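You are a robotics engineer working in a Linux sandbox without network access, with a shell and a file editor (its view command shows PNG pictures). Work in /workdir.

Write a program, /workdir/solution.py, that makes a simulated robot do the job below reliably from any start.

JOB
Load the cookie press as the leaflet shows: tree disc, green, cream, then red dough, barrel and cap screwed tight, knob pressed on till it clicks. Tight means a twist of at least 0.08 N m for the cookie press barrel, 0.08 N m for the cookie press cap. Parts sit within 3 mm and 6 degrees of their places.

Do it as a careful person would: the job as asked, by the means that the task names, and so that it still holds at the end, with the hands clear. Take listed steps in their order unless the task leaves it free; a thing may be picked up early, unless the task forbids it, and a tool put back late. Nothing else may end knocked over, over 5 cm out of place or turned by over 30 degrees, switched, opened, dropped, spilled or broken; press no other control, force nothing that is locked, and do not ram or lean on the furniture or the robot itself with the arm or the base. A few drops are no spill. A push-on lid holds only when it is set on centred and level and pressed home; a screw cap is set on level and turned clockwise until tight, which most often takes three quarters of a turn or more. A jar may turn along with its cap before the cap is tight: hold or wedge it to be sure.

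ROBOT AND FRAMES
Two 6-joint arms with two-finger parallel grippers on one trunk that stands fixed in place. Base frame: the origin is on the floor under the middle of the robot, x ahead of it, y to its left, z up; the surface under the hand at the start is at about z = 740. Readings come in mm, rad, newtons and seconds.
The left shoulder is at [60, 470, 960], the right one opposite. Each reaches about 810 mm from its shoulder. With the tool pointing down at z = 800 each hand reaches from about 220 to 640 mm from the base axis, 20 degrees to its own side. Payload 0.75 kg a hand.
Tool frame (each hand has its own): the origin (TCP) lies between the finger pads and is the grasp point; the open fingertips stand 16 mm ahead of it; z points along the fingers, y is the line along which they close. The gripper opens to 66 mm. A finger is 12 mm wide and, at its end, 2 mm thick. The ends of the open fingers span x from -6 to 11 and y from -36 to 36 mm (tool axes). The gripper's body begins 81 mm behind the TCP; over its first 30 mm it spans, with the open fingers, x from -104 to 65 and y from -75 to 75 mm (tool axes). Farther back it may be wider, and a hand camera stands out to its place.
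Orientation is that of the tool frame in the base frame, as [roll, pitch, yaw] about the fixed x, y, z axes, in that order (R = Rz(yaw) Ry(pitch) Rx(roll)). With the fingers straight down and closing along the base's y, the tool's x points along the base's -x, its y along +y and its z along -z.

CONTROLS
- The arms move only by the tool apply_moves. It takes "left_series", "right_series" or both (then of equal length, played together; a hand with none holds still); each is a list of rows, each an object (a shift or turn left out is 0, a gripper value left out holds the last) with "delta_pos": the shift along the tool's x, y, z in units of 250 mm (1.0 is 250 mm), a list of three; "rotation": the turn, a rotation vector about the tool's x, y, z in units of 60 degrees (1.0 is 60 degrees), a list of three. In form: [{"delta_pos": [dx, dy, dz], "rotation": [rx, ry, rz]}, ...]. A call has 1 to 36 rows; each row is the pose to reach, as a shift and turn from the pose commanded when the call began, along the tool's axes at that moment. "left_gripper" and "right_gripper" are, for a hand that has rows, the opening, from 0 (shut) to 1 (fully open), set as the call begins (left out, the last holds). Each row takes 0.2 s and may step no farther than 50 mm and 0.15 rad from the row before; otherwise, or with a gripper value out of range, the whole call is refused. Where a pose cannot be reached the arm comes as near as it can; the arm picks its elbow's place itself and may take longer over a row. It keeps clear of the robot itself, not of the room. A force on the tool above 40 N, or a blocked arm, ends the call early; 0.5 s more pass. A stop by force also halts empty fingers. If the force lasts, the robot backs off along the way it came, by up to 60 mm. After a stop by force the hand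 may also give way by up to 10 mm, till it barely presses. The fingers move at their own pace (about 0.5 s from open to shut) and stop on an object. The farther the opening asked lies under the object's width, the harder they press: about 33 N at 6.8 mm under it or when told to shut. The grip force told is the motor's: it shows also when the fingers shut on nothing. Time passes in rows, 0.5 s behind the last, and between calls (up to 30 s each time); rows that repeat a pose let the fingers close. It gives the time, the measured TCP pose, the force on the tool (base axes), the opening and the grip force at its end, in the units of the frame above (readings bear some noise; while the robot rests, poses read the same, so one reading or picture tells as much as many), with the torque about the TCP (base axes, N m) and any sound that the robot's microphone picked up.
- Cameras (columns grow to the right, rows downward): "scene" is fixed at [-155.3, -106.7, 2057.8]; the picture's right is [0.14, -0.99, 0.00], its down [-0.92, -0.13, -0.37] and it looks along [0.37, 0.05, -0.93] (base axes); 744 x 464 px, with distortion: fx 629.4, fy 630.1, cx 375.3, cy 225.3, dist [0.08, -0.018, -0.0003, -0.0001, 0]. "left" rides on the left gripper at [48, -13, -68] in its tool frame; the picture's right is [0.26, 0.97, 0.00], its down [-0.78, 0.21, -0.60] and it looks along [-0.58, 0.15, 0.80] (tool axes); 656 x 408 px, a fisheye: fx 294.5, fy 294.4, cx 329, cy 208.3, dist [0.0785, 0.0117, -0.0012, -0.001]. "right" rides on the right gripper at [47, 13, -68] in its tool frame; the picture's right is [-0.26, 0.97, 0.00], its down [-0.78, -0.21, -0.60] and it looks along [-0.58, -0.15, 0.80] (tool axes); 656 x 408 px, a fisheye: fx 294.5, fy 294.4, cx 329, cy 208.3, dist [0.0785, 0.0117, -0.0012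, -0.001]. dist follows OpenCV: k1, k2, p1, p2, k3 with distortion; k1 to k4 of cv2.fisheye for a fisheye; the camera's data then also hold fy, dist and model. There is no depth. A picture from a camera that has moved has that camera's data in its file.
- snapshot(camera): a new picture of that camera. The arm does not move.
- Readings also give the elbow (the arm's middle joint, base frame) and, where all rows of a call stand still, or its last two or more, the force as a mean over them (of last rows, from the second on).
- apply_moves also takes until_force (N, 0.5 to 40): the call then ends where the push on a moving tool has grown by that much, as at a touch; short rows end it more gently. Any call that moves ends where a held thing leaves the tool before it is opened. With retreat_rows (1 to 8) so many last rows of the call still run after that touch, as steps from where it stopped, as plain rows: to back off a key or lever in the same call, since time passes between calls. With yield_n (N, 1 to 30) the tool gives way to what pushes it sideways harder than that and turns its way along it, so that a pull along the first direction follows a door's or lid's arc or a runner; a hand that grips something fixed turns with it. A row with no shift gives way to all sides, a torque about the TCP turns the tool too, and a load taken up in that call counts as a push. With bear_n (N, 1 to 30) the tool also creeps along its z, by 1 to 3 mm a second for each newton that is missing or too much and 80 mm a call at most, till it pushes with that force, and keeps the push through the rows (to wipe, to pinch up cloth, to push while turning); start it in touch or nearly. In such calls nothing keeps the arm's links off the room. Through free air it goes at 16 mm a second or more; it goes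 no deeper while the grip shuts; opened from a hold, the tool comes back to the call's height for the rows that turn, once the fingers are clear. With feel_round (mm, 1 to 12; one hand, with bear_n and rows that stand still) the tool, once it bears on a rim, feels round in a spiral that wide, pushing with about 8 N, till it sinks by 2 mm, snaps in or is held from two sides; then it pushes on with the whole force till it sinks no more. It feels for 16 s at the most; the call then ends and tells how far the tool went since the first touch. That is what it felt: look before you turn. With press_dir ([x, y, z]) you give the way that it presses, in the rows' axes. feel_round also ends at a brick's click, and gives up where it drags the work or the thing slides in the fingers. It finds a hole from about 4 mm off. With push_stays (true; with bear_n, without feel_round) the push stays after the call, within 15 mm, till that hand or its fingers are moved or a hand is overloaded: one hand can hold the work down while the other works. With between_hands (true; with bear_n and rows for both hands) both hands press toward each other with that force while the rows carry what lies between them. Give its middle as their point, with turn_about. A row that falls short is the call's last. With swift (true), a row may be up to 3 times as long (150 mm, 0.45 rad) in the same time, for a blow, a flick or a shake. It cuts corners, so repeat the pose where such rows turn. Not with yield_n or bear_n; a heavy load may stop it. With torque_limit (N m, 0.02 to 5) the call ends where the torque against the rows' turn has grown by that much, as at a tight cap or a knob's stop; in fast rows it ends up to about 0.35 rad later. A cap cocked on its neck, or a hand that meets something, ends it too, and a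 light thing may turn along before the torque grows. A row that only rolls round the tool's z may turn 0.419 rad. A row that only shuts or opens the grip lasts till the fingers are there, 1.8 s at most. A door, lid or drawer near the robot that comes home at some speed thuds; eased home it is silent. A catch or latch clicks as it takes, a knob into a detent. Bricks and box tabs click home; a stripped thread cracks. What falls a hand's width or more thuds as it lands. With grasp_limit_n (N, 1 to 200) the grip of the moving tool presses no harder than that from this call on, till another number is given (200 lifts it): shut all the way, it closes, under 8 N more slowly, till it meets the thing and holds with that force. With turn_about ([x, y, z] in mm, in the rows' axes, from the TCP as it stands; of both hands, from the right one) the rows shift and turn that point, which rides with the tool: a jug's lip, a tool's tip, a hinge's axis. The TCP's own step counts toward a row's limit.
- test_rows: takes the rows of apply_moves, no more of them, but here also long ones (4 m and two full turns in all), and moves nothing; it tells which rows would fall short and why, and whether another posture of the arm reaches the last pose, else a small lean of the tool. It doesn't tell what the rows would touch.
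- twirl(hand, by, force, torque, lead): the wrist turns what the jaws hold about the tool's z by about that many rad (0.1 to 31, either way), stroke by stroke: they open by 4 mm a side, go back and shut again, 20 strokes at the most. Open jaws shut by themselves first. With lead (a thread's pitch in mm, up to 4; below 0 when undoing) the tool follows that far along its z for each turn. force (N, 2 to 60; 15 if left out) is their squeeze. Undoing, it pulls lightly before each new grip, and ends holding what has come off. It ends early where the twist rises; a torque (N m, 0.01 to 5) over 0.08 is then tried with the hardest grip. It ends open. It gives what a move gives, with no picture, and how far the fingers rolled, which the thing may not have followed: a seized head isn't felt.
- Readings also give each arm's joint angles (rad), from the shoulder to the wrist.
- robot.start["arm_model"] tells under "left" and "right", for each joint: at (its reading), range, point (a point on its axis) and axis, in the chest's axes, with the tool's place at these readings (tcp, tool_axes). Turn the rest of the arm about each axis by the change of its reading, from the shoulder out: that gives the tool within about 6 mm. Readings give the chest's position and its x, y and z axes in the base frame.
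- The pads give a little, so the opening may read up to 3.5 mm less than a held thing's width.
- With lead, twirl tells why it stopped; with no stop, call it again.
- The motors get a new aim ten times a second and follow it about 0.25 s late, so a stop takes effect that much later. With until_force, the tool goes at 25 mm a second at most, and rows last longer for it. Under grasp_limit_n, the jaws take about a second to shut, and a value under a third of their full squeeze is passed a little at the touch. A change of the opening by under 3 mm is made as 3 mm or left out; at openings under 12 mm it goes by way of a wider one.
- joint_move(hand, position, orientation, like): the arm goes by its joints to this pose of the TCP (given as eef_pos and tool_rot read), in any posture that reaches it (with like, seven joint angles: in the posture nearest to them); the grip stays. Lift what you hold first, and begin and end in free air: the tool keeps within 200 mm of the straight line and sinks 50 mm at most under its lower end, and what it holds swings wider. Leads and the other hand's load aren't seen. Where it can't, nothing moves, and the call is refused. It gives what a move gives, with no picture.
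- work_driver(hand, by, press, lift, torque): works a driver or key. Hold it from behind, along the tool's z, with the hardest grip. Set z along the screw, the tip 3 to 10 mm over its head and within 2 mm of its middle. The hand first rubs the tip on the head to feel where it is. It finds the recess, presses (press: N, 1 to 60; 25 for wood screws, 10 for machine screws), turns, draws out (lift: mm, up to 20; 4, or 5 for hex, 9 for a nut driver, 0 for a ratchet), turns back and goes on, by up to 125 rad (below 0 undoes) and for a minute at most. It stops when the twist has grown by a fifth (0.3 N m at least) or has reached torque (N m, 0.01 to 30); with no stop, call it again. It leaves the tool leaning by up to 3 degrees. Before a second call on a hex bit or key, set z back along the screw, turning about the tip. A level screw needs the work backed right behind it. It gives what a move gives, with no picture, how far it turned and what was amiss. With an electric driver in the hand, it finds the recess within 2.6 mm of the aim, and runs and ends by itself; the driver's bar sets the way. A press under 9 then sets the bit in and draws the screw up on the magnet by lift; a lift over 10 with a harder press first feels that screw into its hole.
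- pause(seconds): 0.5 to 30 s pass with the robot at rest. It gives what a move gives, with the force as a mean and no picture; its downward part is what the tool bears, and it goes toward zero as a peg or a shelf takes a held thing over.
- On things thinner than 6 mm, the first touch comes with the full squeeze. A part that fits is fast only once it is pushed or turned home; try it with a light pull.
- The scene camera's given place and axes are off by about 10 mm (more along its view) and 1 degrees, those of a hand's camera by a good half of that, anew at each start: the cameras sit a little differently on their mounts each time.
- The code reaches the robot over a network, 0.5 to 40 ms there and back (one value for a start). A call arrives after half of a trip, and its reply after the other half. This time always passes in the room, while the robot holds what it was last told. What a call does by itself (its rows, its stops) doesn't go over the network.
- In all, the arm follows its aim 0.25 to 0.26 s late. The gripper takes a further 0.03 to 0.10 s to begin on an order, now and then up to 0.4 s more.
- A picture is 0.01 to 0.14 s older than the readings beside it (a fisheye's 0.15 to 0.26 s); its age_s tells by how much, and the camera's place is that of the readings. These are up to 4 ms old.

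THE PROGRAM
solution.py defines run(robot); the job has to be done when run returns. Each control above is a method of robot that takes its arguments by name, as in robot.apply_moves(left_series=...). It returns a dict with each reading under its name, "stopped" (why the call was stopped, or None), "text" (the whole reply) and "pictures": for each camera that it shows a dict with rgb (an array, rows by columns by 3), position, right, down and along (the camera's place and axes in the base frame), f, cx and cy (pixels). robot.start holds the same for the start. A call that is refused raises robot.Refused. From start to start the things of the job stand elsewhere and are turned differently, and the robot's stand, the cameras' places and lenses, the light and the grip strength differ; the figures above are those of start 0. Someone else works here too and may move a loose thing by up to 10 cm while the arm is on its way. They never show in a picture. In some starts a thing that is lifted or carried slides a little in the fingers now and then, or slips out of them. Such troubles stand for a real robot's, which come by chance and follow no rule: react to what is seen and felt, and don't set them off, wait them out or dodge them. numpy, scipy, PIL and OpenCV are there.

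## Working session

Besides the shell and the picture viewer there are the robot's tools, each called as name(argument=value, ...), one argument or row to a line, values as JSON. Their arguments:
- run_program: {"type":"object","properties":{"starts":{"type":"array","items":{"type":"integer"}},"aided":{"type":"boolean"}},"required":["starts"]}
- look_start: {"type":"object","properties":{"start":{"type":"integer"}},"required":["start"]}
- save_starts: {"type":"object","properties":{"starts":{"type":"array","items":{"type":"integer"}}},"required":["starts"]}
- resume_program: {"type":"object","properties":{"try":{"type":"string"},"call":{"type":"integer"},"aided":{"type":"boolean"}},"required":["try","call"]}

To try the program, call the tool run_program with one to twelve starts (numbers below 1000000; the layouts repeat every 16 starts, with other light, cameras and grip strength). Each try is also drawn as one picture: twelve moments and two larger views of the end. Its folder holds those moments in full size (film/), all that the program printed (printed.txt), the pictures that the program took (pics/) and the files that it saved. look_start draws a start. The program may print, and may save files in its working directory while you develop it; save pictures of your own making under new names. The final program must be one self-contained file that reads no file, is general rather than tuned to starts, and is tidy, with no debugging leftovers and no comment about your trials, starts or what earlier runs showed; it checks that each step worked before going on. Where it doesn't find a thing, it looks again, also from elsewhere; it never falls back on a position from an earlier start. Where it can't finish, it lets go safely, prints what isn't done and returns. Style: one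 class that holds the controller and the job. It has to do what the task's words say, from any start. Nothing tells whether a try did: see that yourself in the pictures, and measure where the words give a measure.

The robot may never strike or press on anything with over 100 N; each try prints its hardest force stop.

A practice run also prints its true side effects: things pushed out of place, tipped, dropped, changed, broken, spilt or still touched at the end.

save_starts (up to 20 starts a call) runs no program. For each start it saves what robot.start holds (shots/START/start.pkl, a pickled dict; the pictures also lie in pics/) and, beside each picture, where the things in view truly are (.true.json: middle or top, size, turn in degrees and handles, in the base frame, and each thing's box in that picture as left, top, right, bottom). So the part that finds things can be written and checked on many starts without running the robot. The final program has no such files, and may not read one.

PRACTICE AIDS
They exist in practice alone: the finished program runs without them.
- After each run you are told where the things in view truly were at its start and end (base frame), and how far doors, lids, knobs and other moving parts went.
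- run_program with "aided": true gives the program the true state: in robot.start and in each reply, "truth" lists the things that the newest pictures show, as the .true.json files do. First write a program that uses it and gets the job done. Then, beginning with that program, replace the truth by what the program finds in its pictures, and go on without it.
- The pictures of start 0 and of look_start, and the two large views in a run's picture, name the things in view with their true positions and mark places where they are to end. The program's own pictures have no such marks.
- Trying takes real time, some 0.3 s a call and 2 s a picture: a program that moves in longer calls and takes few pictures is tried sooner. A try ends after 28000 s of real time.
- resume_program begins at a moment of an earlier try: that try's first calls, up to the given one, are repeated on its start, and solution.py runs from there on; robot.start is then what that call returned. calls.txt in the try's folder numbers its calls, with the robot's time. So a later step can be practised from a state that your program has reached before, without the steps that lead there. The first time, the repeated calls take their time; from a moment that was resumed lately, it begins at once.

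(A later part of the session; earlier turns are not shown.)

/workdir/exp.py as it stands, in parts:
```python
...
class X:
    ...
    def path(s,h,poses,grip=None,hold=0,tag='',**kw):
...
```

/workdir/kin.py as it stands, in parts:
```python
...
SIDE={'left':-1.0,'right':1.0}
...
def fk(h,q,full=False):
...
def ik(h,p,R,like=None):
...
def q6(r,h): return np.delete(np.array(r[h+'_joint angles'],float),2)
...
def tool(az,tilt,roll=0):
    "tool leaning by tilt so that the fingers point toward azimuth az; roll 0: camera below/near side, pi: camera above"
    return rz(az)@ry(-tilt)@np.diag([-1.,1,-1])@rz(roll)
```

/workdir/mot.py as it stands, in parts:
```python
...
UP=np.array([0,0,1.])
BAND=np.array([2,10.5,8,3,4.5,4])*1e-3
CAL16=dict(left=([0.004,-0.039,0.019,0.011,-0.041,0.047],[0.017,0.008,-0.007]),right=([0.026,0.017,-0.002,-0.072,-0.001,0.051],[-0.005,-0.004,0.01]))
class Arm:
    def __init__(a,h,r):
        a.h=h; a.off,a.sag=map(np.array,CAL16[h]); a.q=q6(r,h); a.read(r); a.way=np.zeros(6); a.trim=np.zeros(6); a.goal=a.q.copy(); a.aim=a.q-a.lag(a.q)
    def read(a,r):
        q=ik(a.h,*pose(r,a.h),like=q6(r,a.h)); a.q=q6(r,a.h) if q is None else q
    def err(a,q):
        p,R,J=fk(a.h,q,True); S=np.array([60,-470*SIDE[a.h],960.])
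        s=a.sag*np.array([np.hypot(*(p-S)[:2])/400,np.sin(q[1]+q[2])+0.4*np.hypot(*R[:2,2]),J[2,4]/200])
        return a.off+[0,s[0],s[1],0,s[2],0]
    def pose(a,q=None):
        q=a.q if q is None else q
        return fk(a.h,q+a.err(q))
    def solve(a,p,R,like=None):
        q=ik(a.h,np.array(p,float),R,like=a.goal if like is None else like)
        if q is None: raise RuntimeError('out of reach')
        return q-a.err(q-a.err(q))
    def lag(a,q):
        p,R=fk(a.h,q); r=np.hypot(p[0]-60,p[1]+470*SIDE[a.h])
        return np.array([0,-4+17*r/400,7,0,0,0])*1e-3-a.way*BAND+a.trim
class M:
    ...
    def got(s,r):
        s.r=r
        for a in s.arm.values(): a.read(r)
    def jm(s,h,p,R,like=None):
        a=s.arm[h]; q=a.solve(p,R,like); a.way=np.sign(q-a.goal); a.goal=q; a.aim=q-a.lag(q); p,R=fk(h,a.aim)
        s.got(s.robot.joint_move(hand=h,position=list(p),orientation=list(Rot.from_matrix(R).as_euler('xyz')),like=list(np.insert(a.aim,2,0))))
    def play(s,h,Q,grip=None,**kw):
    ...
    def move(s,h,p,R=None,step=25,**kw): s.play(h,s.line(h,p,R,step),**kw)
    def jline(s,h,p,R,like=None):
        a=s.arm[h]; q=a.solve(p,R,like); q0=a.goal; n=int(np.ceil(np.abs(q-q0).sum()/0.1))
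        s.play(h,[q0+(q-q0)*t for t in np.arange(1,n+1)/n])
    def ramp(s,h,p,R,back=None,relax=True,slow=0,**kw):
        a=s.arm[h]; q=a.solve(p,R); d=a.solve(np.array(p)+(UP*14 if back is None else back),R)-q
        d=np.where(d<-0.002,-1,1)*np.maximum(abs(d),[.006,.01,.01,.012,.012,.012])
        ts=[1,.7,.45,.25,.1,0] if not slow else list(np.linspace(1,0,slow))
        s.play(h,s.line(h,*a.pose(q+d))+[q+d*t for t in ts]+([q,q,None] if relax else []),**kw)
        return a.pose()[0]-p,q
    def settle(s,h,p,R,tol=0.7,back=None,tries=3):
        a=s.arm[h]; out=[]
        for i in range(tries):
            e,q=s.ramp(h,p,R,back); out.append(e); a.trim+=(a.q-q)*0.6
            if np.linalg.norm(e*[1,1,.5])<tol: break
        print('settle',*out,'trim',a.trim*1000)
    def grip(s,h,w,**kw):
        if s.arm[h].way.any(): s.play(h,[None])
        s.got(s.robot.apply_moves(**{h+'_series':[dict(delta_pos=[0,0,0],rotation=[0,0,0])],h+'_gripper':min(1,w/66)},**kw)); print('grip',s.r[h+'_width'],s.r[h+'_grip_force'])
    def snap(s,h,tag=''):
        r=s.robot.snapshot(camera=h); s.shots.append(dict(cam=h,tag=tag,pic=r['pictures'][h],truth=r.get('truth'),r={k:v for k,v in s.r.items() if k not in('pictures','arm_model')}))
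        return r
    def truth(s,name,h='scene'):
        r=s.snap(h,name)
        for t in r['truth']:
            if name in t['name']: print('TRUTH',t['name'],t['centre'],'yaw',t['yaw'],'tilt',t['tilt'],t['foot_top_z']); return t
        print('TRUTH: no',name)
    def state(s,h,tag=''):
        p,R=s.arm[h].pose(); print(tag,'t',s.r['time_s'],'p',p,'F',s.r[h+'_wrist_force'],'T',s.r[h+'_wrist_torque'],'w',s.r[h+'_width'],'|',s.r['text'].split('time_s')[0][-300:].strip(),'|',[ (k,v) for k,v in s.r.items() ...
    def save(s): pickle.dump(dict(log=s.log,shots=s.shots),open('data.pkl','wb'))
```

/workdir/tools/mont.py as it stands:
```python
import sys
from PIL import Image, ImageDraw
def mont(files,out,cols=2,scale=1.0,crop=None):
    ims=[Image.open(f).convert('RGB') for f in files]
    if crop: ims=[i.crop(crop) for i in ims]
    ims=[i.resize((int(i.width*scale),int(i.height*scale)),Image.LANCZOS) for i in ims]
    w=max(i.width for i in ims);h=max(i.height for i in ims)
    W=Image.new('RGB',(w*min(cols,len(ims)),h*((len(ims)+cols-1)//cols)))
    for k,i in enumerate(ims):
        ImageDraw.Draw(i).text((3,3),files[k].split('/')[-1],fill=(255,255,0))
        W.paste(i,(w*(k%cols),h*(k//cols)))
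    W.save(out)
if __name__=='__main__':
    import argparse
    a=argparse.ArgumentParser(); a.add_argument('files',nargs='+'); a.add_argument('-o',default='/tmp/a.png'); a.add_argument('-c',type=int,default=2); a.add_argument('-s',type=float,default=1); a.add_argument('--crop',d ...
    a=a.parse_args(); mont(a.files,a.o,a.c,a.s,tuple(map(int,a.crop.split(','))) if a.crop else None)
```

run_program(
  starts=[16],
  aided=true,
)

```text
start 16: the program ran to its end; ended at 91 s after 58 calls; force stops 0; side effects: none; picture: runs/012_start16/film.png
truly, at the start (base frame, mm): cookie press foot middle [456.0, 66.0, 764.0], turned 44.0 degrees; tree disc middle [284.0, 237.0, 761.0], turned -50.0 degrees; chilled green dough middle [286.0, -287.0, 764.0], turned 69.0 degrees; chilled cream dough middle [223.0, -379.0, 764.0], turned 76.0 degrees; chilled red dough middle [367.0, -135.0, 764.0], turned -33.0 degrees; cookie press plunger middle [502.0, -222.0, 800.0], turned -163.0 degrees; cookie press barrel middle [499.0, 208.0, 772.0], turned 123.0 degrees; cookie press cap middle [447.0, -356.0, 763.0], turned 107.0 degrees; cookie press knob middle [405.0, 321.0, 764.0], turned -21.0 degrees; flower disc middle [285.0, 152.0, 761.0], turned -50.0 degrees; blue work board middle [356.0, -7.0, 750.0], turned -90.0 degrees; star disc middle [283.0, 322.0, 761.0], turned -50.0 degrees; cookie press leaflet middle [685.0, 18.0, 873.0], turned -89.0 degrees
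truly, at the end (base frame, mm): cookie press foot middle [299.0, -43.0, 764.0], turned 43.0 degrees; tree disc middle [299.0, -43.0, 762.0], turned -51.0 degrees; chilled green dough middle [286.0, -287.0, 764.0], turned 69.0 degrees; chilled cream dough middle [223.0, -379.0, 764.0], turned 76.0 degrees; chilled red dough middle [367.0, -135.0, 764.0], turned -33.0 degrees; cookie press plunger middle [502.0, -222.0, 800.0], turned -163.0 degrees; cookie press barrel middle [406.0, -8.0, 813.0], turned -147.0 degrees; cookie press cap middle [447.0, -356.0, 763.0], turned 107.0 degrees; cookie press knob middle [405.0, 321.0, 764.0], turned -21.0 degrees; star disc middle [283.0, 322.0, 761.0], turned -50.0 degrees; flower disc middle [285.0, 152.0, 761.0], turned -50.0 degrees
 -42.0, 787.0] yaw 43.0 tilt 0 [773.0, 801.0]
 t 10.7 p [299.5 -41.9 805.6] F [-6.9, 17.0, 0.2] T [-0.22, -0.17, -0.04] w 54.5 |  | []
 t 13.3 p [300.1 -42.8 782.5] F [1.5, -2.7, 1.5] T [0.28, 0.21, 0.0] w 54.5 |  | []
grip 66.0 0.1
TRUTH cookie press foot [299.0, -43.0, 764.0] yaw 43.0 tilt 0 [750.0, 778.0]
settle [-0.2  0.5 -1.7] [-0.4  0.1  0. ] trim [ 0.2  2.7  0.7 -0.4 -1.3  1. ]
settle [-0.5  0.8 -0.5] [-0.  -0.  -0.4] trim [-0.5  4.6 -0.1  0.7  1.7 -0.9]
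grip 44.5 8.3
 t 30.7 p [287.2 234.4 773.3] F [0.2, 0.9, 0.7] T [-0.23, -0.17, 0.04] w 44.5 |  | []
TRUTH tree disc [284.0, 235.0, 814.0] yaw -50.0 tilt 0 [812.0, 815.0]
 t 32.3 p [287.3 233.8 824.4] F [1.6, -0.4, -5.8] T [-0.2, -0.13, 0.03] w 44.5 |  | []
settle [-0.1 -0.7  1.8] [-0.  -0.1  1.5] [ 0.3  0.3 -0.9] trim [-0.4  0.8  2.6  0.7 -0.6 -1.7]
TRUTH tree disc [299.0, -43.0, 791.0] yaw -50.0 tilt 1 [789.0, 793.0]
 t 44.1 p [301.7 -45.2 800.6] F [-4.1, 10.2, -1.5] T [-0.24, -0.19, 0.0] w 44.5 |  | []
e [-0.3 -0.3  2.4]
settle [-1.2 -0.6  0.7] [ 0.2 -0.1 -0.4] trim [ 1.1 -0.1  3.5  0.1 -2.  -3.6]
 t 49.3 p [301.8 -45.4 796.2] F [3.9, -9.5, 0.0] T [-0.11, 0.09, -0.03] w 44.5 |  | []
TRUTH tree disc [299.0, -43.0, 787.0] yaw -51.0 tilt 1 [785.0, 789.0]
TRUTH cookie press foot [299.0, -43.0, 764.0] yaw 43.0 tilt 0 [750.0, 778.0]
grip 65.5 0.1
 t 50.3 p [302.6 -44.9 796.2] F [1.3, -2.3, -0.4] T [-0.08, 0.04, 0.01] w 65.5 |  | []
TRUTH tree disc [299.0, -43.0, 762.0] yaw -51.0 tilt 0 [761.0, 764.0]
TRUTH cookie press foot [299.0, -43.0, 764.0] yaw 43.0 tilt 0 [750.0, 778.0]
grip 44.4 26.5
TRUTH cookie press barrel [498.0, 209.0, 921.0] yaw 123.0 tilt 90 [898.0, 944.0]
 t 70.8 p [473.9 193.1 923.2] F [1.3, -1.0, -6.9] T [-0.18, -0.12, -0.29] w 44.4 |  | []
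TRUTH cookie press barrel [443.0, 118.0, 900.0] yaw -145.0 tilt 179 [837.0, 963.0]
TRUTH cookie press barrel [402.0, -11.0, 876.0] yaw -147.0 tilt 177 [812.0, 940.0]
TRUTH cookie press barrel [402.0, -9.0, 832.0] yaw -148.0 tilt 176 [768.0, 896.0]
 t 82.3 p [397.7  -5.5 860.7] F [1.3, 2.9, 2.4] T [0.1, -0.2, -0.27] w 44.4 |  | []
 t 84.8 p [398.   -6.1 842.6] F [0.5, 3.7, 0.2] T [0.01, -0.37, -0.34] w 44.4 |  | []
TRUTH cookie press barrel [402.0, -9.0, 814.0] yaw -148.0 tilt 176 [750.0, 878.0]
grip 66.0 0.1
TRUTH cookie press barrel [406.0, -8.0, 813.0] yaw -147.0 tilt 180 [750.0, 875.0]
TRUTH cookie press barrel [406.0, -8.0, 813.0] yaw -147.0 tilt 180 [750.0, 875.0]
TRUTH cookie press barrel [406.0, -8.0, 813.0] yaw -147.0 tilt 180 [750.0, 875.0]
```

```bash
cd /workdir; tail -3 runs/012_start16/calls.txt; cat > solution.py <<'E'
import sys; sys.path.insert(0,'/workdir')
from mot import *
A=np.array
def rows(m,h,ang,n,lead=0):
    return {h+'_series':[dict(delta_pos=[0,0,lead*ang/6.283*(i+1)/n/250],rotation=[0,0,ang*(i+1)/n/np.radians(60)]) for i in range(n)]}
def run(robot):
    m=M(robot); h='right'; a=m.arm[h]
    try:
        B=A([406,-8,875.]); S=A([299,-43,750.]); R=tool(0.95,0,0); g=A([1,0,-4.])
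        m.jm(h,B-R@g+UP*60,R); m.snap(h); m.settle(h,B-R@g+UP*30,R); m.snap(h); m.ramp(h,B-R@g,R); m.snap(h); m.grip(h,0,grasp_limit_n=200)
        m.move(h,B-R@g+UP*45,step=10); m.truth('barrel',h); m.state(h)
        R=tool(1.05,0,-2.4); T=S+UP*153-R@g; m.jline(h,T+UP*20,R); m.settle(h,T+UP*6,R); t=m.truth('barrel',h); m.state(h)
        e=A(t['centre'])-(a.pose()[0]+R@g-UP*62.5); print('e',e); T-=e
        m.settle(h,T+UP*4,R); m.truth('barrel',h); m.state(h)
        m.ramp(h,T-UP*6,R,relax=False); m.truth('barrel',h); m.truth('foot',h); m.state(h)
        m.move(h,T-UP*16,step=3); m.truth('barrel',h); m.truth('foot',h); m.state(h)
        m.got(robot.apply_moves(**rows(m,h,0,4),bear_n=8)); m.truth('barrel',h); m.truth('foot',h); m.state(h); print(m.r['text'][:300])
        for k in range(6):
            m.got(robot.apply_moves(**rows(m,h,0.85,5),bear_n=8,torque_limit=0.2)); m.truth('barrel',h); m.truth('foot',h); m.state(h,m.r['stopped'])
            if m.r['stopped']: break
        print(m.r['text'])
    finally: m.save()
E
```

```text
56 87.5 s snapshot
57 90.5 s joint_move
58 90.5 s snapshot
```

resume_program(
  try="012_start16",
  call=57,
  aided=true,
)

```text
start 16: the program ran to its end; ended at 146 s after 48 calls; force stops 0; side effects: press barrel is still touched; picture: runs/013_start16/film.png
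truly, at the start (base frame, mm): cookie press foot middle [456.0, 66.0, 764.0], turned 44.0 degrees; tree disc middle [284.0, 237.0, 761.0], turned -50.0 degrees; chilled green dough middle [286.0, -287.0, 764.0], turned 69.0 degrees; chilled cream dough middle [223.0, -379.0, 764.0], turned 76.0 degrees; chilled red dough middle [367.0, -135.0, 764.0], turned -33.0 degrees; cookie press plunger middle [502.0, -222.0, 800.0], turned -163.0 degrees; cookie press barrel middle [499.0, 208.0, 772.0], turned 123.0 degrees; cookie press cap middle [447.0, -356.0, 763.0], turned 107.0 degrees; cookie press knob middle [405.0, 321.0, 764.0], turned -21.0 degrees; flower disc middle [285.0, 152.0, 761.0], turned -50.0 degrees; blue work board middle [356.0, -7.0, 750.0], turned -90.0 degrees; star disc middle [283.0, 322.0, 761.0], turned -50.0 degrees; cookie press leaflet middle [685.0, 18.0, 873.0], turned -89.0 degrees
truly, at the end (base frame, mm): cookie press foot middle [300.0, -43.0, 764.0], turned -33.0 degrees; tree disc middle [301.0, -43.0, 762.0], turned 148.0 degrees; chilled green dough middle [286.0, -287.0, 764.0], turned 69.0 degrees; chilled cream dough middle [223.0, -379.0, 764.0], turned 76.0 degrees; chilled red dough middle [367.0, -135.0, 764.0], turned -33.0 degrees; cookie press plunger middle [502.0, -222.0, 800.0], turned -163.0 degrees; cookie press barrel middle [299.0, -41.0, 827.0], turned 63.0 degrees; cookie press cap middle [447.0, -356.0, 763.0], turned 107.0 degrees; cookie press knob middle [405.0, 321.0, 764.0], turned -21.0 degrees; blue work board middle [356.0, -7.0, 750.0], turned -90.0 degrees; flower disc middle [285.0, 152.0, 761.0], turned -50.0 degrees; star disc middle [283.0, 322.0, 761.0], turned -50.0 degrees; cookie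 press leaflet middle [685.0, 18.0, 873.0], turned -89.0 degrees
.049, 3.109]
left_wrist_force: [0.3, -0.5, 0.2]
left_mean force: [0.8, -0.02, -0.05]
left_wrist_torque: [-0.02, -0.02, 0.0]
left_width: 66.0
left_grip_force: 0.0
left_joint angles: [-0.056, -0.504, 0.0, 2.107, -0.009, 1.588,
TRUTH cookie press barrel [298.0, -39.0, 829.0] yaw -53.0 tilt 173 [763.0, 894.0]
TRUTH cookie press foot [292.0, -34.0, 764.0] yaw 18.0 tilt 0 [750.0, 778.0]
None t 137.5 p [298.5 -43.1 895.1] F [5.0, 7.4, 13.9] T [-0.43, 0.15, 0.2] w 44.4 |  | []
TRUTH cookie press barrel [299.0, -39.0, 828.0] yaw -102.0 tilt 174 [763.0, 893.0]
TRUTH cookie press foot [298.0, -33.0, 764.0] yaw 2.0 tilt 0 [750.0, 778.0]
None t 139.5 p [297.1 -42.9 894.9] F [2.4, 3.8, 9.5] T [-0.36, -0.15, 0.23] w 44.4 |  | []
TRUTH cookie press barrel [298.0, -39.0, 828.0] yaw -151.0 tilt 174 [763.0, 893.0]
TRUTH cookie press foot [302.0, -34.0, 764.0] yaw -7.0 tilt 0 [750.0, 778.0]
None t 141.0 p [296.1 -42.  894.8] F [3.4, 4.3, 12.4] T [-0.4, 0.18, 0.17] w 44.3 |  | []
TRUTH cookie press barrel [300.0, -41.0, 828.0] yaw 160.0 tilt 175 [763.0, 893.0]
TRUTH cookie press foot [304.0, -39.0, 764.0] yaw -19.0 tilt 0 [750.0, 778.0]
None t 142.6 p [297.3 -42.7 894.8] F [1.8, 1.3, 10.8] T [-0.2, 0.19, 0.15] w 44.3 |  | []
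TRUTH cookie press barrel [299.0, -41.0, 828.0] yaw 112.0 tilt 176 [763.0, 892.0]
TRUTH cookie press foot [303.0, -43.0, 764.0] yaw -27.0 tilt 0 [750.0, 778.0]
None t 144.1 p [297.8 -42.9 894.3] F [-0.1, 1.2, 11.0] T [-0.04, 0.1, 0.17] w 44.3 |  | []
TRUTH cookie press barrel [299.0, -41.0, 827.0] yaw 63.0 tilt 177 [763.0, 891.0]
TRUTH cookie press foot [300.0, -43.0, 764.0] yaw -33.0 tilt 0 [750.0, 778.0]
None t 145.6 p [298.  -42.7 894. ] F [3.4, 3.4, 14.7] T [-0.25, 0.23, 0.2] w 44.3 |  | []
time_s: 145.6
left_eef_pos: [256.5, 482.9, 1042.3]
left_tool_rot: [3.136, -0.049, 3.109]
left_wrist_force: [0.5, -0.7, 0.2]
left_wrist_torque: [0.02, -0.02, 0.04]
left_width: 66.0
left_grip_force: 0.0
left_joint angles: [-0.056, -0.504, 0.0, 2.108, -0.009, 1.588, -0.089]
left_elbow: [-33.0, 465.0, 1250.9]
right_eef_pos: [296.8, -43.2, 898.0]
right_tool_rot: [-3.096, -0.051, 1.512]
right_wrist_force: [3.4, 3.4, 14.7]
right_wrist_torque: [-0.25, 0.23, 0.2]
right_width: 44.3
right_grip_force: 26.4
right_joint angles: [1.038, 0.51, 0.0, 1.384, 0.068, 1.222, 2.644]
right_elbow: [161.0, -299.1, 1193.1]
right joints allow a turn about the tool's z of: [0.349, -5.585]
chest position: [-0.1, -0.1, 959.8]
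chest axes: [[1.0, 0.0, 0.0001], [0.0, 1.0, 0.0], [-0.0001, 0.0, 1.0]]
```

```bash
cd /workdir; head -32 runs/013_start16/printed.txt | cut -c1-220; python3 tools/mont.py $(ls runs/013_start16/pics/*right.png | sed -n '2,20p' | awk 'NR==1||NR==3||NR==4||NR==6||NR==7||NR==9||NR==11||NR==13||NR==15') -s 1 -c 3
```

```text
settle [ -0.5  -0.8 -10.5] [-0.4 -0.2 -3.3] [-0.3 -0.   0.9] trim [ 0.2  9.3  8.   0.5 -5.8 -0.6]
grip 44.5 26.8
TRUTH cookie press barrel [405.0, -9.0, 856.0] yaw -147.0 tilt 179 [793.0, 919.0]
 t 106.7 p [406.5  -7.  923.8] F [-14.5, -17.2, -4.8] T [0.28, -0.15, 0.02] w 44.5 |  | []
settle [0.4 0.6 6.9] [1.2 0.5 2.9] [0.  1.7 3. ] trim [ 0.9  0.8 -4.3 -1.8  4.4 -1.5]
TRUTH cookie press barrel [302.0, -40.0, 841.0] yaw -4.0 tilt 180 [778.0, 903.0]
 t 123.7 p [298.1 -41.6 908. ] F [2.8, 5.8, 5.2] T [-0.31, 0.28, 0.02] w 44.5 |  | []
e [ 3.   1.3 -8.5]
settle [ 0.9 -1.4 -1.7] [-1.3  0.1 -1.4] [ 0.6 -0.2 -0.7] trim [-0.4  2.9  0.1 -1.2  1.2 -2.7]
TRUTH cookie press barrel [300.0, -43.0, 844.0] yaw -4.0 tilt 179 [781.0, 906.0]
 t 131.3 p [295.7 -44.9 910.9] F [0.8, 1.2, -1.3] T [0.02, -0.12, 0.04] w 44.5 |  | []
TRUTH cookie press barrel [299.0, -41.0, 840.0] yaw -5.0 tilt 177 [776.0, 903.0]
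TRUTH cookie press foot [299.0, -43.0, 764.0] yaw 43.0 tilt 0 [750.0, 778.0]
 t 133.2 p [297.1 -43.6 906.8] F [3.6, 3.8, 9.3] T [-0.13, 0.26, 0.01] w 44.5 |  | []
TRUTH cookie press barrel [303.0, -42.0, 838.0] yaw -6.0 tilt 173 [773.0, 903.0]
TRUTH cookie press foot [299.0, -42.0, 764.0] yaw 43.0 tilt 0 [750.0, 778.0]
 t 134.6 p [305.2 -45.  904.4] F [5.9, 2.9, 15.6] T [-0.34, 0.24, 0.04] w 44.4 |  | []
TRUTH cookie press barrel [303.0, -42.0, 838.0] yaw -6.0 tilt 173 [773.0, 903.0]
TRUTH cookie press foot [299.0, -43.0, 764.0] yaw 43.0 tilt 0 [750.0, 778.0]
 t 136.0 p [306.  -44.8 904.3] F [0.2, -3.4, 8.5] T [0.44, -0.28, 0.0] w 44.4 |  | []
time_s: 136.0
left_eef_pos: [256.6, 482.8, 1042.3]
left_tool_rot: [3.136, -0.049, 3.109]
left_wrist_force: [0.3, -0.5, 0.2]
left_mean force: [0.8, -0.02, -0.05]
left_wrist_torque: [-0.02, -0.02, 0.0]
left_width: 66.0
left_grip_force: 0.0
left_joint angles: [-0.056, -0.504, 0.0, 2.107, -0.009, 1.588,
TRUTH cookie press barrel [298.0, -39.0, 829.0] yaw -53.0 tilt 173 [763.0, 894.0]
TRUTH cookie press foot [292.0, -34.0, 764.0] yaw 18.0 tilt 0 [750.0, 778.0]
None t 137.5 p [298.5 -43.1 895.1] F [5.0, 7.4, 13.9] T [-0.43, 0.15, 0.2] w 44.4 |  | []
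```

View /tmp/a.png

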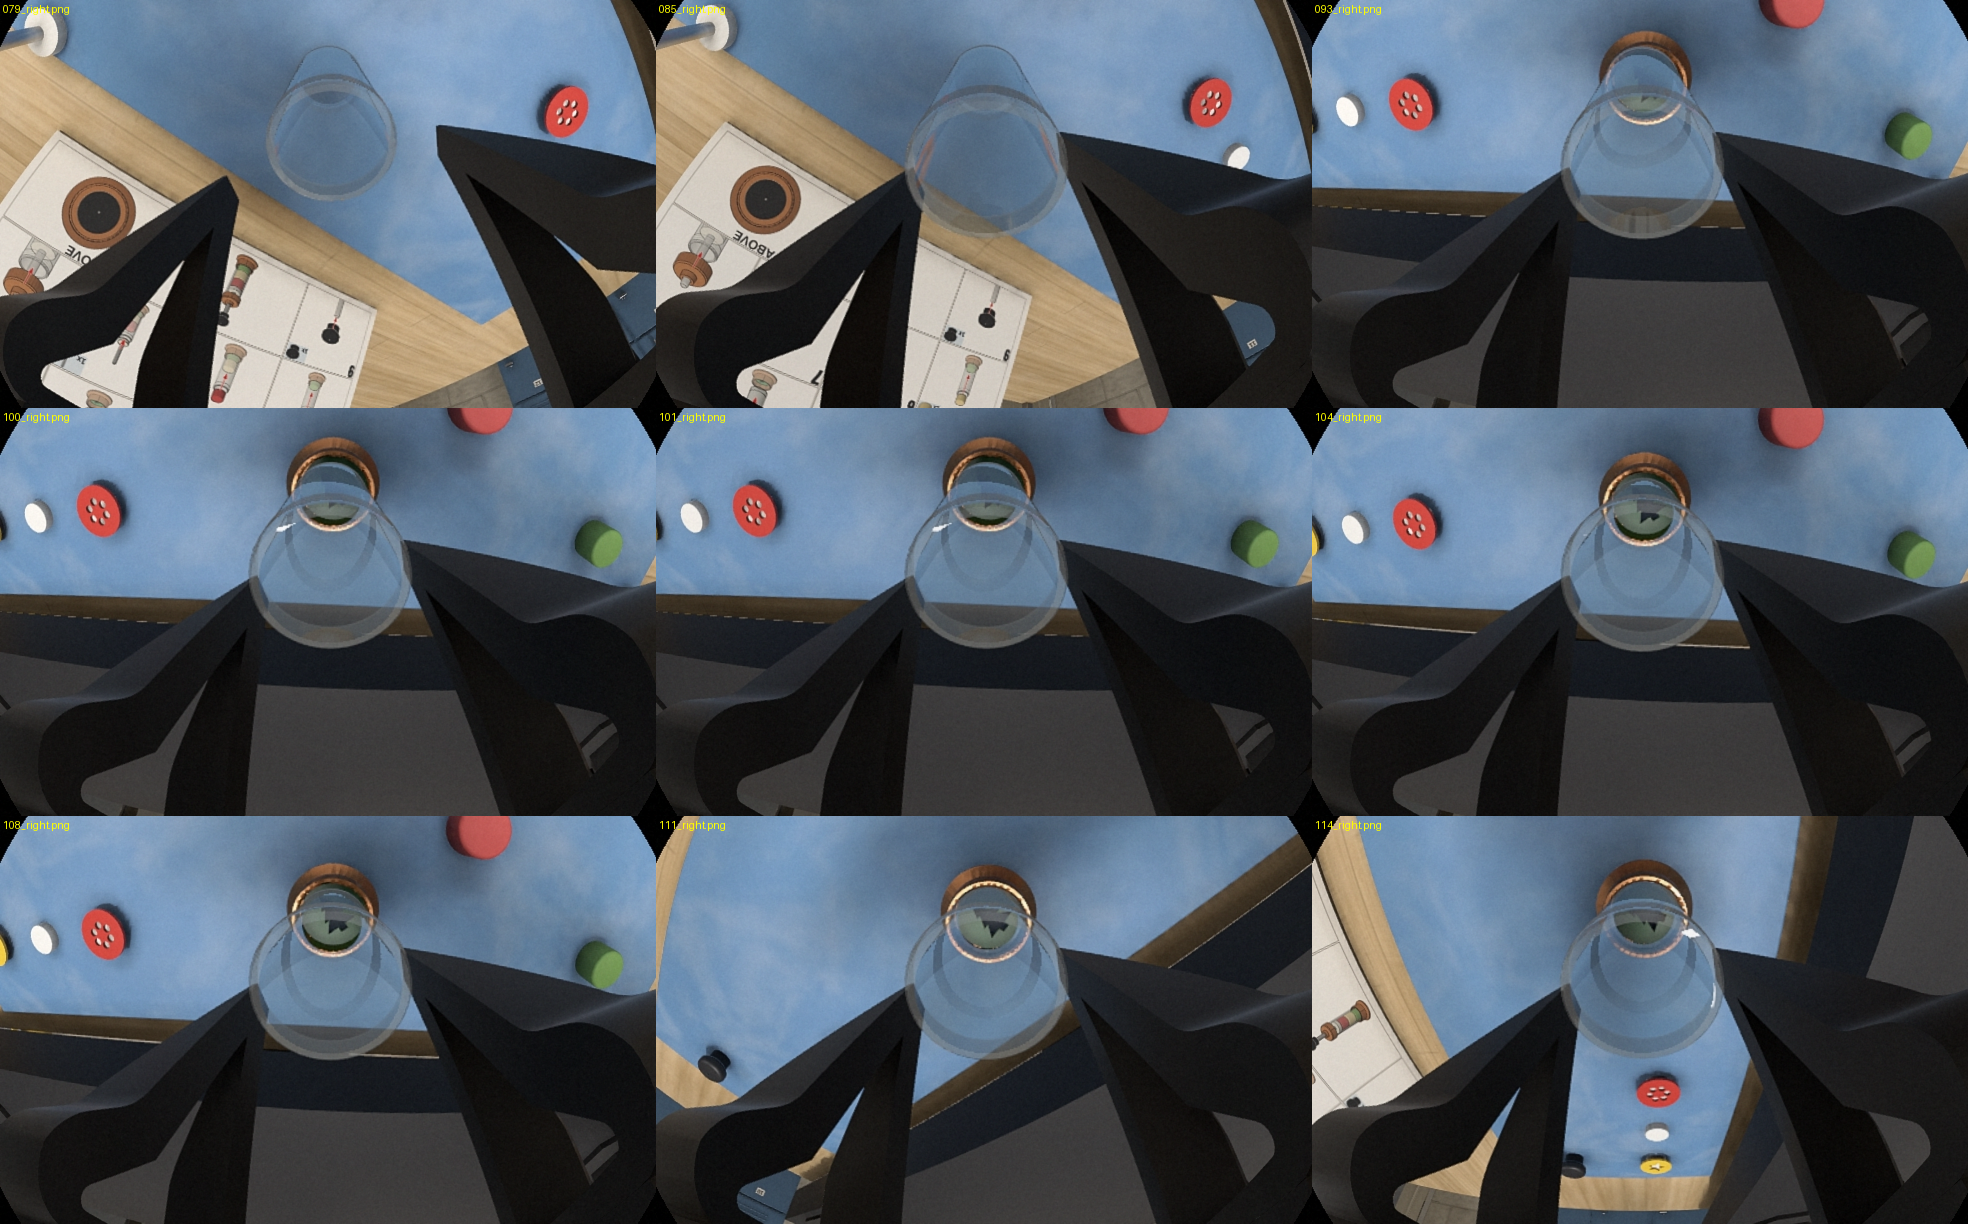

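```bash
cd /workdir; python3 - <<'E'
import pickle,numpy as np,glob,json
from kin import *
np.set_printoptions(precision=2,suppress=True,linewidth=200)
for f in sorted(glob.glob('runs/00[567]*/data.pkl')):
  D=pickle.load(open(f,'rb'))
  for hh in SIDE:
    A=[]
    for h,tag,cmd,r in D['log']:
        if h!=hh: continue
        q=ik(h,*pose(r,h),like=q6(r,h)); qc=ik(h,*cmd,like=q6(r,h))
        if q is None or qc is None or abs(q-qc).max()>.06 or q[4]<.3 or q[2]<.6: continue
        p,R,J=fk(h,q,True); J=J*[[.001],[.001],[.001],[1],[1],[1]]; tau=J.T@np.r_[r[h+'_wrist_force'],r[h+'_wrist_torque']]
        A.append(np.r_[q-qc,tau,np.hypot(p[0]-60,p[1]+470*SIDE[h])/400,np.sin(q[1]+q[2])])
    A=np.array(A)
    if len(A)<20: continue
    print(f,hh,len(A))
    for j in range(6):
        X=np.c_[A[:,6+j],np.ones(len(A)),A[:,12],A[:,13]]; c=np.linalg.lstsq(X,A[:,j]*1000,rcond=None)[0]; print('  ',j,'mrad/Nm',c,'res %.2f'%(A[:,j]*1000-X@c).std(),'tau sd %.2f'%A[:,6+j].std(),'mean %.2f'%A[:,6+j].mean())
E
```

```text
runs/005_start16/data.pkl left 38
   0 mrad/Nm [ -0.61 -11.37   1.26  10.99] res 2.24 tau sd 0.25 mean 0.01
   1 mrad/Nm [  0.7  -11.2  -15.23  42.62] res 8.08 tau sd 0.94 mean -0.01
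   2 mrad/Nm [ 2.39  4.61  9.05 -7.27] res 2.55 tau sd 2.50 mean -0.22
   3 mrad/Nm [  8.79  16.53  -6.07 -11.39] res 3.22 tau sd 0.13 mean -0.00
   4 mrad/Nm [ -0.21  12.74  -3.   -10.  ] res 4.25 tau sd 1.54 mean -0.17
   5 mrad/Nm [ 60.65 -30.82   3.38  29.25] res 3.97 tau sd 0.06 mean 0.01
runs/005_start16/data.pkl right 40
   0 mrad/Nm [ 2.22  4.45 -1.19 -3.73] res 2.20 tau sd 0.27 mean -0.10
   1 mrad/Nm [  4.54  76.51 -15.86 -55.32] res 8.11 tau sd 1.17 mean 0.20
   2 mrad/Nm [ 2.8  -2.14 -2.63 13.39] res 3.35 tau sd 2.88 mean 0.28
   3 mrad/Nm [  4.78 -11.47   3.79   9.15] res 3.85 tau sd 0.15 mean 0.02
   4 mrad/Nm [  0.04  39.63  -2.54 -41.36] res 4.79 tau sd 1.70 mean 0.20
   5 mrad/Nm [15.84  4.45  2.   -9.49] res 4.79 tau sd 0.06 mean 0.01
runs/006_start3/data.pkl right 47
   0 mrad/Nm [  -0.65   77.49  183.7  -313.74] res 1.83 tau sd 0.25 mean 0.00
   1 mrad/Nm [   -1.    1219.05   764.03 -2247.24] res 10.18 tau sd 0.69 mean 0.28
   2 mrad/Nm [   2.12 -143.53  -71.73  250.75] res 4.06 tau sd 2.58 mean 0.62
   3 mrad/Nm [  14.23  115.9    98.64 -247.34] res 2.91 tau sd 0.17 mean -0.03
   4 mrad/Nm [ -2.07  22.6  -12.42  -9.13] res 3.80 tau sd 1.66 mean 0.30
   5 mrad/Nm [  26.27  -27.59  141.23 -147.29] res 2.77 tau sd 0.04 mean -0.01
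```

```bash
cd /workdir; tail -4 runs/013_start16/calls.txt; python3 - <<'E'
s=open('mot.py').read()
s=s.replace("class Arm:","STIFF=np.array([43,265,227,10.4,37.1,10.4])\nclass Arm:")
s=s.replace("a.way=np.zeros(6); a.trim=np.zeros(6);","a.way=np.zeros(6); a.trim=np.zeros(6); a.push=0;")
s=s.replace("""p,R=fk(a.h,q); r=np.hypot(p[0]-60,p[1]+470*SIDE[a.h])
        return np.array([0,-4+17*r/400,7,0,0,0])*1e-3-a.way*BAND+a.trim""","""p,R,J=fk(a.h,q,True); r=np.hypot(p[0]-60,p[1]+470*SIDE[a.h])
        return np.array([0,-4+17*r/400,7,0,0,0])*1e-3-a.way*BAND+a.trim+J[2]*a.push/1000/STIFF""")
open('mot.py','w').write(s)
E
cat > solution.py <<'E'
import sys; sys.path.insert(0,'/workdir')
from mot import *
A=np.array
def run(robot):
    m=M(robot); h='right'; a=m.arm[h]
    def both(tag=''):
        r=m.snap(h); print(tag,[(t['name'][-6:],t['centre'],t['yaw'],t['tilt'],t['foot_top_z']) for t in r['truth'] if t['name'][-4:] in('rrel','foot')],'p',a.pose()[0],'F',m.r[h+'_wrist_force'],'Tz',m.r[h+'_wrist_torque'][2],'lag5 %.1f'%((a.q-a.aim)[5]*1000),m.r['stopped'],m.r['text'][:m.r['text'].find('time_s')],m.r['text'][m.r['text'].find('0]]')+3:])
        return [t for t in r['truth'] if 'barrel' in t['name']][0]
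    try:
        m.got(robot.apply_moves(right_series=[dict(delta_pos=[0,0,-12/250])])); m.got(robot.apply_moves(right_series=[dict(delta_pos=[0,0,0])],right_gripper=1)); both('open')
        m.got(robot.apply_moves(right_series=[dict(delta_pos=[0,0,-40/250])])); t=both('up')
        B=A(t['centre'])+UP*62.5; R=tool(1.05,0,-2.6); T=B-R@[0,0,-4]
        m.jm(h,T+UP*50,R); m.settle(h,T+UP*25,R); m.ramp(h,T,R); m.grip(h,0); both('held')
        for f in (5,10): a.push=f; a.way=A([0,1,1,0,0,0.]); m.play(h,[a.goal]*2); both('push')
        for k in range(6):
            q=a.goal; m.play(h,[q+A([0,0,0,0,0,.85])*t for t in np.arange(1,7)/6],torque_limit=0.3); both('turn')
            if m.r['stopped']: break
    finally: m.save()
E
```

```text
102 144.1 s snapshot
103 145.6 s apply_moves
104 145.6 s snapshot
105 145.7 s snapshot
```

resume_program(
  try="013_start16",
  call=103,
  aided=true,
)

```text
start 16: the program ran to its end; ended at 177 s after 28 calls; force stops 0; side effects: press barrel is still touched; picture: runs/014_start16/film.png
truly, at the start (base frame, mm): cookie press foot middle [456.0, 66.0, 764.0], turned 44.0 degrees; tree disc middle [284.0, 237.0, 761.0], turned -50.0 degrees; chilled green dough middle [286.0, -287.0, 764.0], turned 69.0 degrees; chilled cream dough middle [223.0, -379.0, 764.0], turned 76.0 degrees; chilled red dough middle [367.0, -135.0, 764.0], turned -33.0 degrees; cookie press plunger middle [502.0, -222.0, 800.0], turned -163.0 degrees; cookie press barrel middle [499.0, 208.0, 772.0], turned 123.0 degrees; cookie press cap middle [447.0, -356.0, 763.0], turned 107.0 degrees; cookie press knob middle [405.0, 321.0, 764.0], turned -21.0 degrees; flower disc middle [285.0, 152.0, 761.0], turned -50.0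 degrees; blue work board middle [356.0, -7.0, 750.0], turned -90.0 degrees; star disc middle [283.0, 322.0, 761.0], turned -50.0 degrees; cookie press leaflet middle [685.0, 18.0, 873.0], turned -89.0 degrees
truly, at the end (base frame, mm): cookie press foot middle [298.0, -46.0, 764.0], turned -36.0 degrees; tree disc middle [298.0, -46.0, 762.0], turned -145.0 degrees; chilled green dough middle [286.0, -287.0, 764.0], turned 69.0 degrees; chilled cream dough middle [223.0, -379.0, 764.0], turned 76.0 degrees; chilled red dough middle [367.0, -135.0, 764.0], turned -33.0 degrees; cookie press plunger middle [502.0, -222.0, 800.0], turned -163.0 degrees; cookie press barrel middle [298.0, -47.0, 826.0], turned 130.0 degrees; cookie press cap middle [447.0, -356.0, 763.0], turned 107.0 degrees; cookie press knob middle [405.0, 321.0, 764.0], turned -21.0 degrees; blue work board middle [356.0, -7.0, 750.0], turned -90.0 degrees; flower disc middle [285.0, 152.0, 761.0], turned -50.0 degrees; star disc middle [283.0, 322.0, 761.0], turned -50.0 degrees; cookie press leaflet middle [685.0, 18.0, 873.0], turned -89.0 degrees
open [('s foot', [297.0, -46.0, 764.0], -34.0, 0, [750.0, 778.0]), ('barrel', [297.0, -47.0, 826.0], 61.0, 180, [764.0, 889.0])] p [294.5 -47.7 893.9] F [-5.8, -8.3, -1.0] Tz -0.02 lag5 19.3 None  
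up [('s foot', [297.0, -46.0, 764.0], -34.0, 0, [750.0, 778.0]), ('barrel', [297.0, -47.0, 826.0], 61.0, 180, [764.0, 889.0])] p [296.9 -49.4 920.3] F [0.0, 0.0, -5.4] Tz 0.0 lag5 18.8 None  
settle [ 1.  -0.1 -0.5] [-0.7 -1.5 -0.1] [ 1.   0.1 -0.1] trim [-1.7  0.1  1.5 -1.3 -0.  -0.9]
grip 44.5 26.9
held [('s foot', [297.0, -46.0, 764.0], -34.0, 0, [750.0, 778.0]), ('barrel', [297.0, -46.0, 826.0], 61.0, 180, [764.0, 889.0])] p [296.3 -47.3 885.4] F [1.1, 2.6, -0.3] Tz 0.06 lag5 -3.4 None  
push [('s foot', [297.0, -46.0, 764.0], -34.0, 0, [750.0, 778.0]), ('barrel', [297.0, -46.0, 826.0], 61.0, 180, [764.0, 889.0])] p [296.9 -47.  885. ] F [-0.1, 1.1, 10.6] Tz 0.03 lag5 -2.7 None  
push [('s foot', [297.0, -46.0, 764.0], -34.0, 0, [750.0, 778.0]), ('barrel', [297.0, -46.0, 826.0], 61.0, 180, [764.0, 889.0])] p [296.7 -46.7 884.5] F [-4.1, -5.7, 13.7] Tz 0.05 lag5 1.2 None  
turn [('s foot', [297.0, -46.0, 764.0], -35.0, 0, [750.0, 778.0]), ('barrel', [298.0, -46.0, 826.0], 13.0, 180, [764.0, 889.0])] p [296.9 -47.  884.4] F [2.3, 3.0, 16.1] Tz 0.14 lag5 -19.3 None  
turn [('s foot', [297.0, -46.0, 764.0], -35.0, 0, [750.0, 778.0]), ('barrel', [298.0, -46.0, 826.0], -35.0, 180, [764.0, 889.0])] p [297.3 -47.4 884.4] F [-2.3, -5.7, 14.0] Tz 0.17 lag5 -17.4 None  
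turn [('s foot', [297.0, -46.0, 764.0], -35.0, 0, [750.0, 778.0]), ('barrel', [298.0, -46.0, 826.0], -84.0, 180, [764.0, 889.0])] p [297.1 -47.6 884.2] F [-1.9, -3.2, 14.5] Tz 0.2 lag5 -22.2 None  
turn [('s foot', [297.0, -46.0, 764.0], -35.0, 0, [750.0, 778.0]), ('barrel', [298.0, -46.0, 826.0], -133.0, 180, [764.0, 889.0])] p [296.9 -47.6 884.1] F [1.5, 3.7, 17.0] Tz 0.2 lag5 -18.6 None  
turn [('s foot', [297.0, -46.0, 764.0], -35.0, 0, [750.0, 778.0]), ('barrel', [298.0, -47.0, 826.0], 178.0, 180, [764.0, 889.0])] p [296.4 -47.5 884.1] F [2.8, 4.9, 18.3] Tz 0.2 lag5 -19.5 None  
turn [('s foot', [298.0, -46.0, 764.0], -36.0, 0, [750.0, 778.0]), ('barrel', [298.0, -47.0, 826.0], 130.0, 180, [764.0, 889.0])] p [296.7 -47.6 884. ] F [3.8, 5.3, 16.6] Tz 0.19 lag5 -18.7 None
```

```bash
cd /workdir; cat $(ls -d runs/* | tail -1)/printed.txt | cut -c1-330
```

```text
open [('s foot', [297.0, -46.0, 764.0], -34.0, 0, [750.0, 778.0]), ('barrel', [297.0, -47.0, 826.0], 61.0, 180, [764.0, 889.0])] p [294.5 -47.7 893.9] F [-5.8, -8.3, -1.0] Tz -0.02 lag5 19.3 None  
up [('s foot', [297.0, -46.0, 764.0], -34.0, 0, [750.0, 778.0]), ('barrel', [297.0, -47.0, 826.0], 61.0, 180, [764.0, 889.0])] p [296.9 -49.4 920.3] F [0.0, 0.0, -5.4] Tz 0.0 lag5 18.8 None  
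settle [ 1.  -0.1 -0.5] [-0.7 -1.5 -0.1] [ 1.   0.1 -0.1] trim [-1.7  0.1  1.5 -1.3 -0.  -0.9]
grip 44.5 26.9
held [('s foot', [297.0, -46.0, 764.0], -34.0, 0, [750.0, 778.0]), ('barrel', [297.0, -46.0, 826.0], 61.0, 180, [764.0, 889.0])] p [296.3 -47.3 885.4] F [1.1, 2.6, -0.3] Tz 0.06 lag5 -3.4 None  
push [('s foot', [297.0, -46.0, 764.0], -34.0, 0, [750.0, 778.0]), ('barrel', [297.0, -46.0, 826.0], 61.0, 180, [764.0, 889.0])] p [296.9 -47.  885. ] F [-0.1, 1.1, 10.6] Tz 0.03 lag5 -2.7 None  
push [('s foot', [297.0, -46.0, 764.0], -34.0, 0, [750.0, 778.0]), ('barrel', [297.0, -46.0, 826.0], 61.0, 180, [764.0, 889.0])] p [296.7 -46.7 884.5] F [-4.1, -5.7, 13.7] Tz 0.05 lag5 1.2 None  
turn [('s foot', [297.0, -46.0, 764.0], -35.0, 0, [750.0, 778.0]), ('barrel', [298.0, -46.0, 826.0], 13.0, 180, [764.0, 889.0])] p [296.9 -47.  884.4] F [2.3, 3.0, 16.1] Tz 0.14 lag5 -19.3 None  
turn [('s foot', [297.0, -46.0, 764.0], -35.0, 0, [750.0, 778.0]), ('barrel', [298.0, -46.0, 826.0], -35.0, 180, [764.0, 889.0])] p [297.3 -47.4 884.4] F [-2.3, -5.7, 14.0] Tz 0.17 lag5 -17.4 None  
turn [('s foot', [297.0, -46.0, 764.0], -35.0, 0, [750.0, 778.0]), ('barrel', [298.0, -46.0, 826.0], -84.0, 180, [764.0, 889.0])] p [297.1 -47.6 884.2] F [-1.9, -3.2, 14.5] Tz 0.2 lag5 -22.2 None  
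turn [('s foot', [297.0, -46.0, 764.0], -35.0, 0, [750.0, 778.0]), ('barrel', [298.0, -46.0, 826.0], -133.0, 180, [764.0, 889.0])] p [296.9 -47.6 884.1] F [1.5, 3.7, 17.0] Tz 0.2 lag5 -18.6 None  
turn [('s foot', [297.0, -46.0, 764.0], -35.0, 0, [750.0, 778.0]), ('barrel', [298.0, -47.0, 826.0], 178.0, 180, [764.0, 889.0])] p [296.4 -47.5 884.1] F [2.8, 4.9, 18.3] Tz 0.2 lag5 -19.5 None  
turn [('s foot', [298.0, -46.0, 764.0], -36.0, 0, [750.0, 778.0]), ('barrel', [298.0, -47.0, 826.0], 130.0, 180, [764.0, 889.0])] p [296.7 -47.6 884. ] F [3.8, 5.3, 16.6] Tz 0.19 lag5 -18.7 None  
```

```bash
cd /workdir; grep -n "" runs/014_start16/calls.txt | sed -n '112,124p'; python3 - <<'E'
s=open('mot.py').read()
s=s.replace("    def save(s)","""    def both(s,h,tag='',names=('rrel','foot')):
        a=s.arm[h]; r=s.snap(h); tx=s.r['text']
        print(tag,*[(t['name'][-4:],*map(int,t['centre']),int(t['yaw']),t['tilt'],int(t['foot_top_z'][0])) for t in r['truth'] if any(n in t['name'] for n in names)],'p',a.pose()[0],'F',s.r[h+'_wrist_force'],'Tz',s.r[h+'_wrist_torque'][2],'lag5 %.0f'%((a.q-a.aim)[5]*1000),s.r['stopped'] or '',tx[:tx.find('time_s')],tx[tx.find('0]]')+3:])
        T=[t for t in r['truth'] if names[0] in t['name']]; return T[0] if T else None
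    def save(s)""")
open('mot.py','w').write(s)
E
cat > solution.py <<'E'
import sys; sys.path.insert(0,'/workdir')
from mot import *
A=np.array
def run(robot):
    m=M(robot); h='right'; a=m.arm[h]
    try:
        p,R=a.pose(); a.way*=0
        m.move(h,p+UP*25,step=4); m.both(h,'up'); m.move(h,p+UP*40)
        m.jm(h,p+UP*35,R); m.settle(h,p+UP*19,R); m.both(h,'hover')
        m.ramp(h,p+UP*8,R,relax=False); m.both(h,'in')
        m.move(h,p+UP*0,step=2); m.both(h,'down')
        for f in (5,): a.push=f; a.way=A([0,1,1,0,0,0.]); m.play(h,[a.goal]*2); m.both(h,'push')
        for k in range(6):
            q=a.goal; m.play(h,[q+A([0,0,0,0,0,.85])*t for t in np.arange(1,7)/6],torque_limit=0.3); m.both(h,'turn')
            if m.r['stopped']: break
    finally: m.save()
E
```

```text
112:112 160.3 s apply_moves
113:113 162.8 s apply_moves
114:114 164.2 s apply_moves
115:115 164.2 s snapshot
116:116 165.2 s apply_moves
117:117 165.2 s snapshot
118:118 166.1 s apply_moves
119:119 166.1 s snapshot
120:120 168.2 s apply_moves
121:121 168.2 s snapshot
122:122 170.0 s apply_moves
123:123 170.0 s snapshot
124:124 171.7 s apply_moves
```

resume_program(
  try="014_start16",
  call=114,
  aided=true,
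)

```text
start 16: the program ran to its end; ended at 190 s after 26 calls; force stops 0; side effects: press barrel is still touched; picture: runs/015_start16/film.png
truly, at the start (base frame, mm): cookie press foot middle [456.0, 66.0, 764.0], turned 44.0 degrees; tree disc middle [284.0, 237.0, 761.0], turned -50.0 degrees; chilled green dough middle [286.0, -287.0, 764.0], turned 69.0 degrees; chilled cream dough middle [223.0, -379.0, 764.0], turned 76.0 degrees; chilled red dough middle [367.0, -135.0, 764.0], turned -33.0 degrees; cookie press plunger middle [502.0, -222.0, 800.0], turned -163.0 degrees; cookie press barrel middle [499.0, 208.0, 772.0], turned 123.0 degrees; cookie press cap middle [447.0, -356.0, 763.0], turned 107.0 degrees; cookie press knob middle [405.0, 321.0, 764.0], turned -21.0 degrees; flower disc middle [285.0, 152.0, 761.0], turned -50.0 degrees; blue work board middle [356.0, -7.0, 750.0], turned -90.0 degrees; star disc middle [283.0, 322.0, 761.0], turned -50.0 degrees; cookie press leaflet middle [685.0, 18.0, 873.0], turned -89.0 degrees
truly, at the end (base frame, mm): cookie press foot middle [307.0, -98.0, 764.0], turned -169.0 degrees; tree disc middle [307.0, -97.0, 762.0], turned 13.0 degrees; chilled green dough middle [286.0, -287.0, 764.0], turned 69.0 degrees; chilled cream dough middle [223.0, -379.0, 764.0], turned 76.0 degrees; chilled red dough middle [367.0, -135.0, 764.0], turned -33.0 degrees; cookie press plunger middle [502.0, -222.0, 800.0], turned -163.0 degrees; cookie press barrel middle [301.0, -78.0, 833.0], turned 131.0 degrees; cookie press cap middle [447.0, -356.0, 763.0], turned 107.0 degrees; cookie press knob middle [405.0, 321.0, 764.0], turned -21.0 degrees; blue work board middle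 [356.0, -7.0, 750.0], turned -90.0 degrees; flower disc middle [285.0, 152.0, 761.0], turned -50.0 degrees; star disc middle [283.0, 322.0, 761.0], turned -50.0 degrees; cookie press leaflet middle [685.0, 18.0, 873.0], turned -89.0 degrees
up ('foot', 297, -46, 764, -34, 0, 750) ('rrel', 296, -47, 847, 61, 180, 784) p [296.  -47.7 905.3] F [0.3, 0.6, -7.7] Tz -0.06 lag5 5   
settle [ 0.5 -0.4 -2.6] [-0.7 -1.7  0.4] [0.9 0.5 0.4] trim [-1.4  1.2  1.4 -0.9  0.9 -0.1]
hover ('foot', 297, -46, 764, -34, 0, 750) ('rrel', 298, -45, 846, 61, 180, 783) p [297.1 -46.5 904.6] F [-1.9, -4.0, -1.4] Tz -0.01 lag5 2   
in ('foot', 297, -46, 764, -34, 0, 750) ('rrel', 296, -44, 840, 61, 178, 777) p [296.6 -44.7 898.8] F [1.5, 2.0, 11.0] Tz 0.04 lag5 3   
down ('foot', 297, -46, 764, -34, 0, 750) ('rrel', 298, -43, 840, 60, 176, 776) p [301.2 -43.5 898.4] F [2.1, 3.0, 17.2] Tz 0.06 lag5 3   
push ('foot', 297, -46, 764, -34, 0, 750) ('rrel', 299, -43, 840, 60, 175, 775) p [301.8 -44.5 897.5] F [3.1, 3.2, 20.3] Tz 0.01 lag5 -3   
turn ('foot', 297, -46, 764, -35, 0, 750) ('rrel', 293, -41, 841, 9, 164, 772) p [304.8 -48.9 894.8] F [4.1, 2.7, 19.2] Tz 0.05 lag5 -5   
turn ('foot', 290, -29, 764, -51, 0, 750) ('rrel', 291, -28, 839, -37, 151, 770) p [299.4 -50.  887. ] F [-0.2, -2.3, 12.7] Tz 0.2 lag5 -20   
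turn ('foot', 307, -15, 764, -91, 0, 750) ('rrel', 305, -21, 837, -84, 145, 768) p [292.3 -46.9 881.8] F [-1.8, -2.1, 5.2] Tz 0.05 lag5 -10   
turn ('foot', 331, -35, 764, -121, 0, 750) ('rrel', 320, -39, 835, -132, 144, 766) p [292.3 -47.7 879.7] F [-3.4, -3.7, 3.0] Tz 0.06 lag5 -12   
turn ('foot', 336, -73, 764, -145, 0, 750) ('rrel', 318, -64, 833, -180, 144, 765) p [294.4 -49.7 877.4] F [-0.5, -0.9, 1.4] Tz 0.07 lag5 -16   
turn ('foot', 307, -98, 764, -169, 0, 750) ('rrel', 301, -78, 833, 131, 143, 765) p [296.  -50.3 877.1] F [2.6, 1.8, 3.1] Tz 0.02 lag5 -12
```

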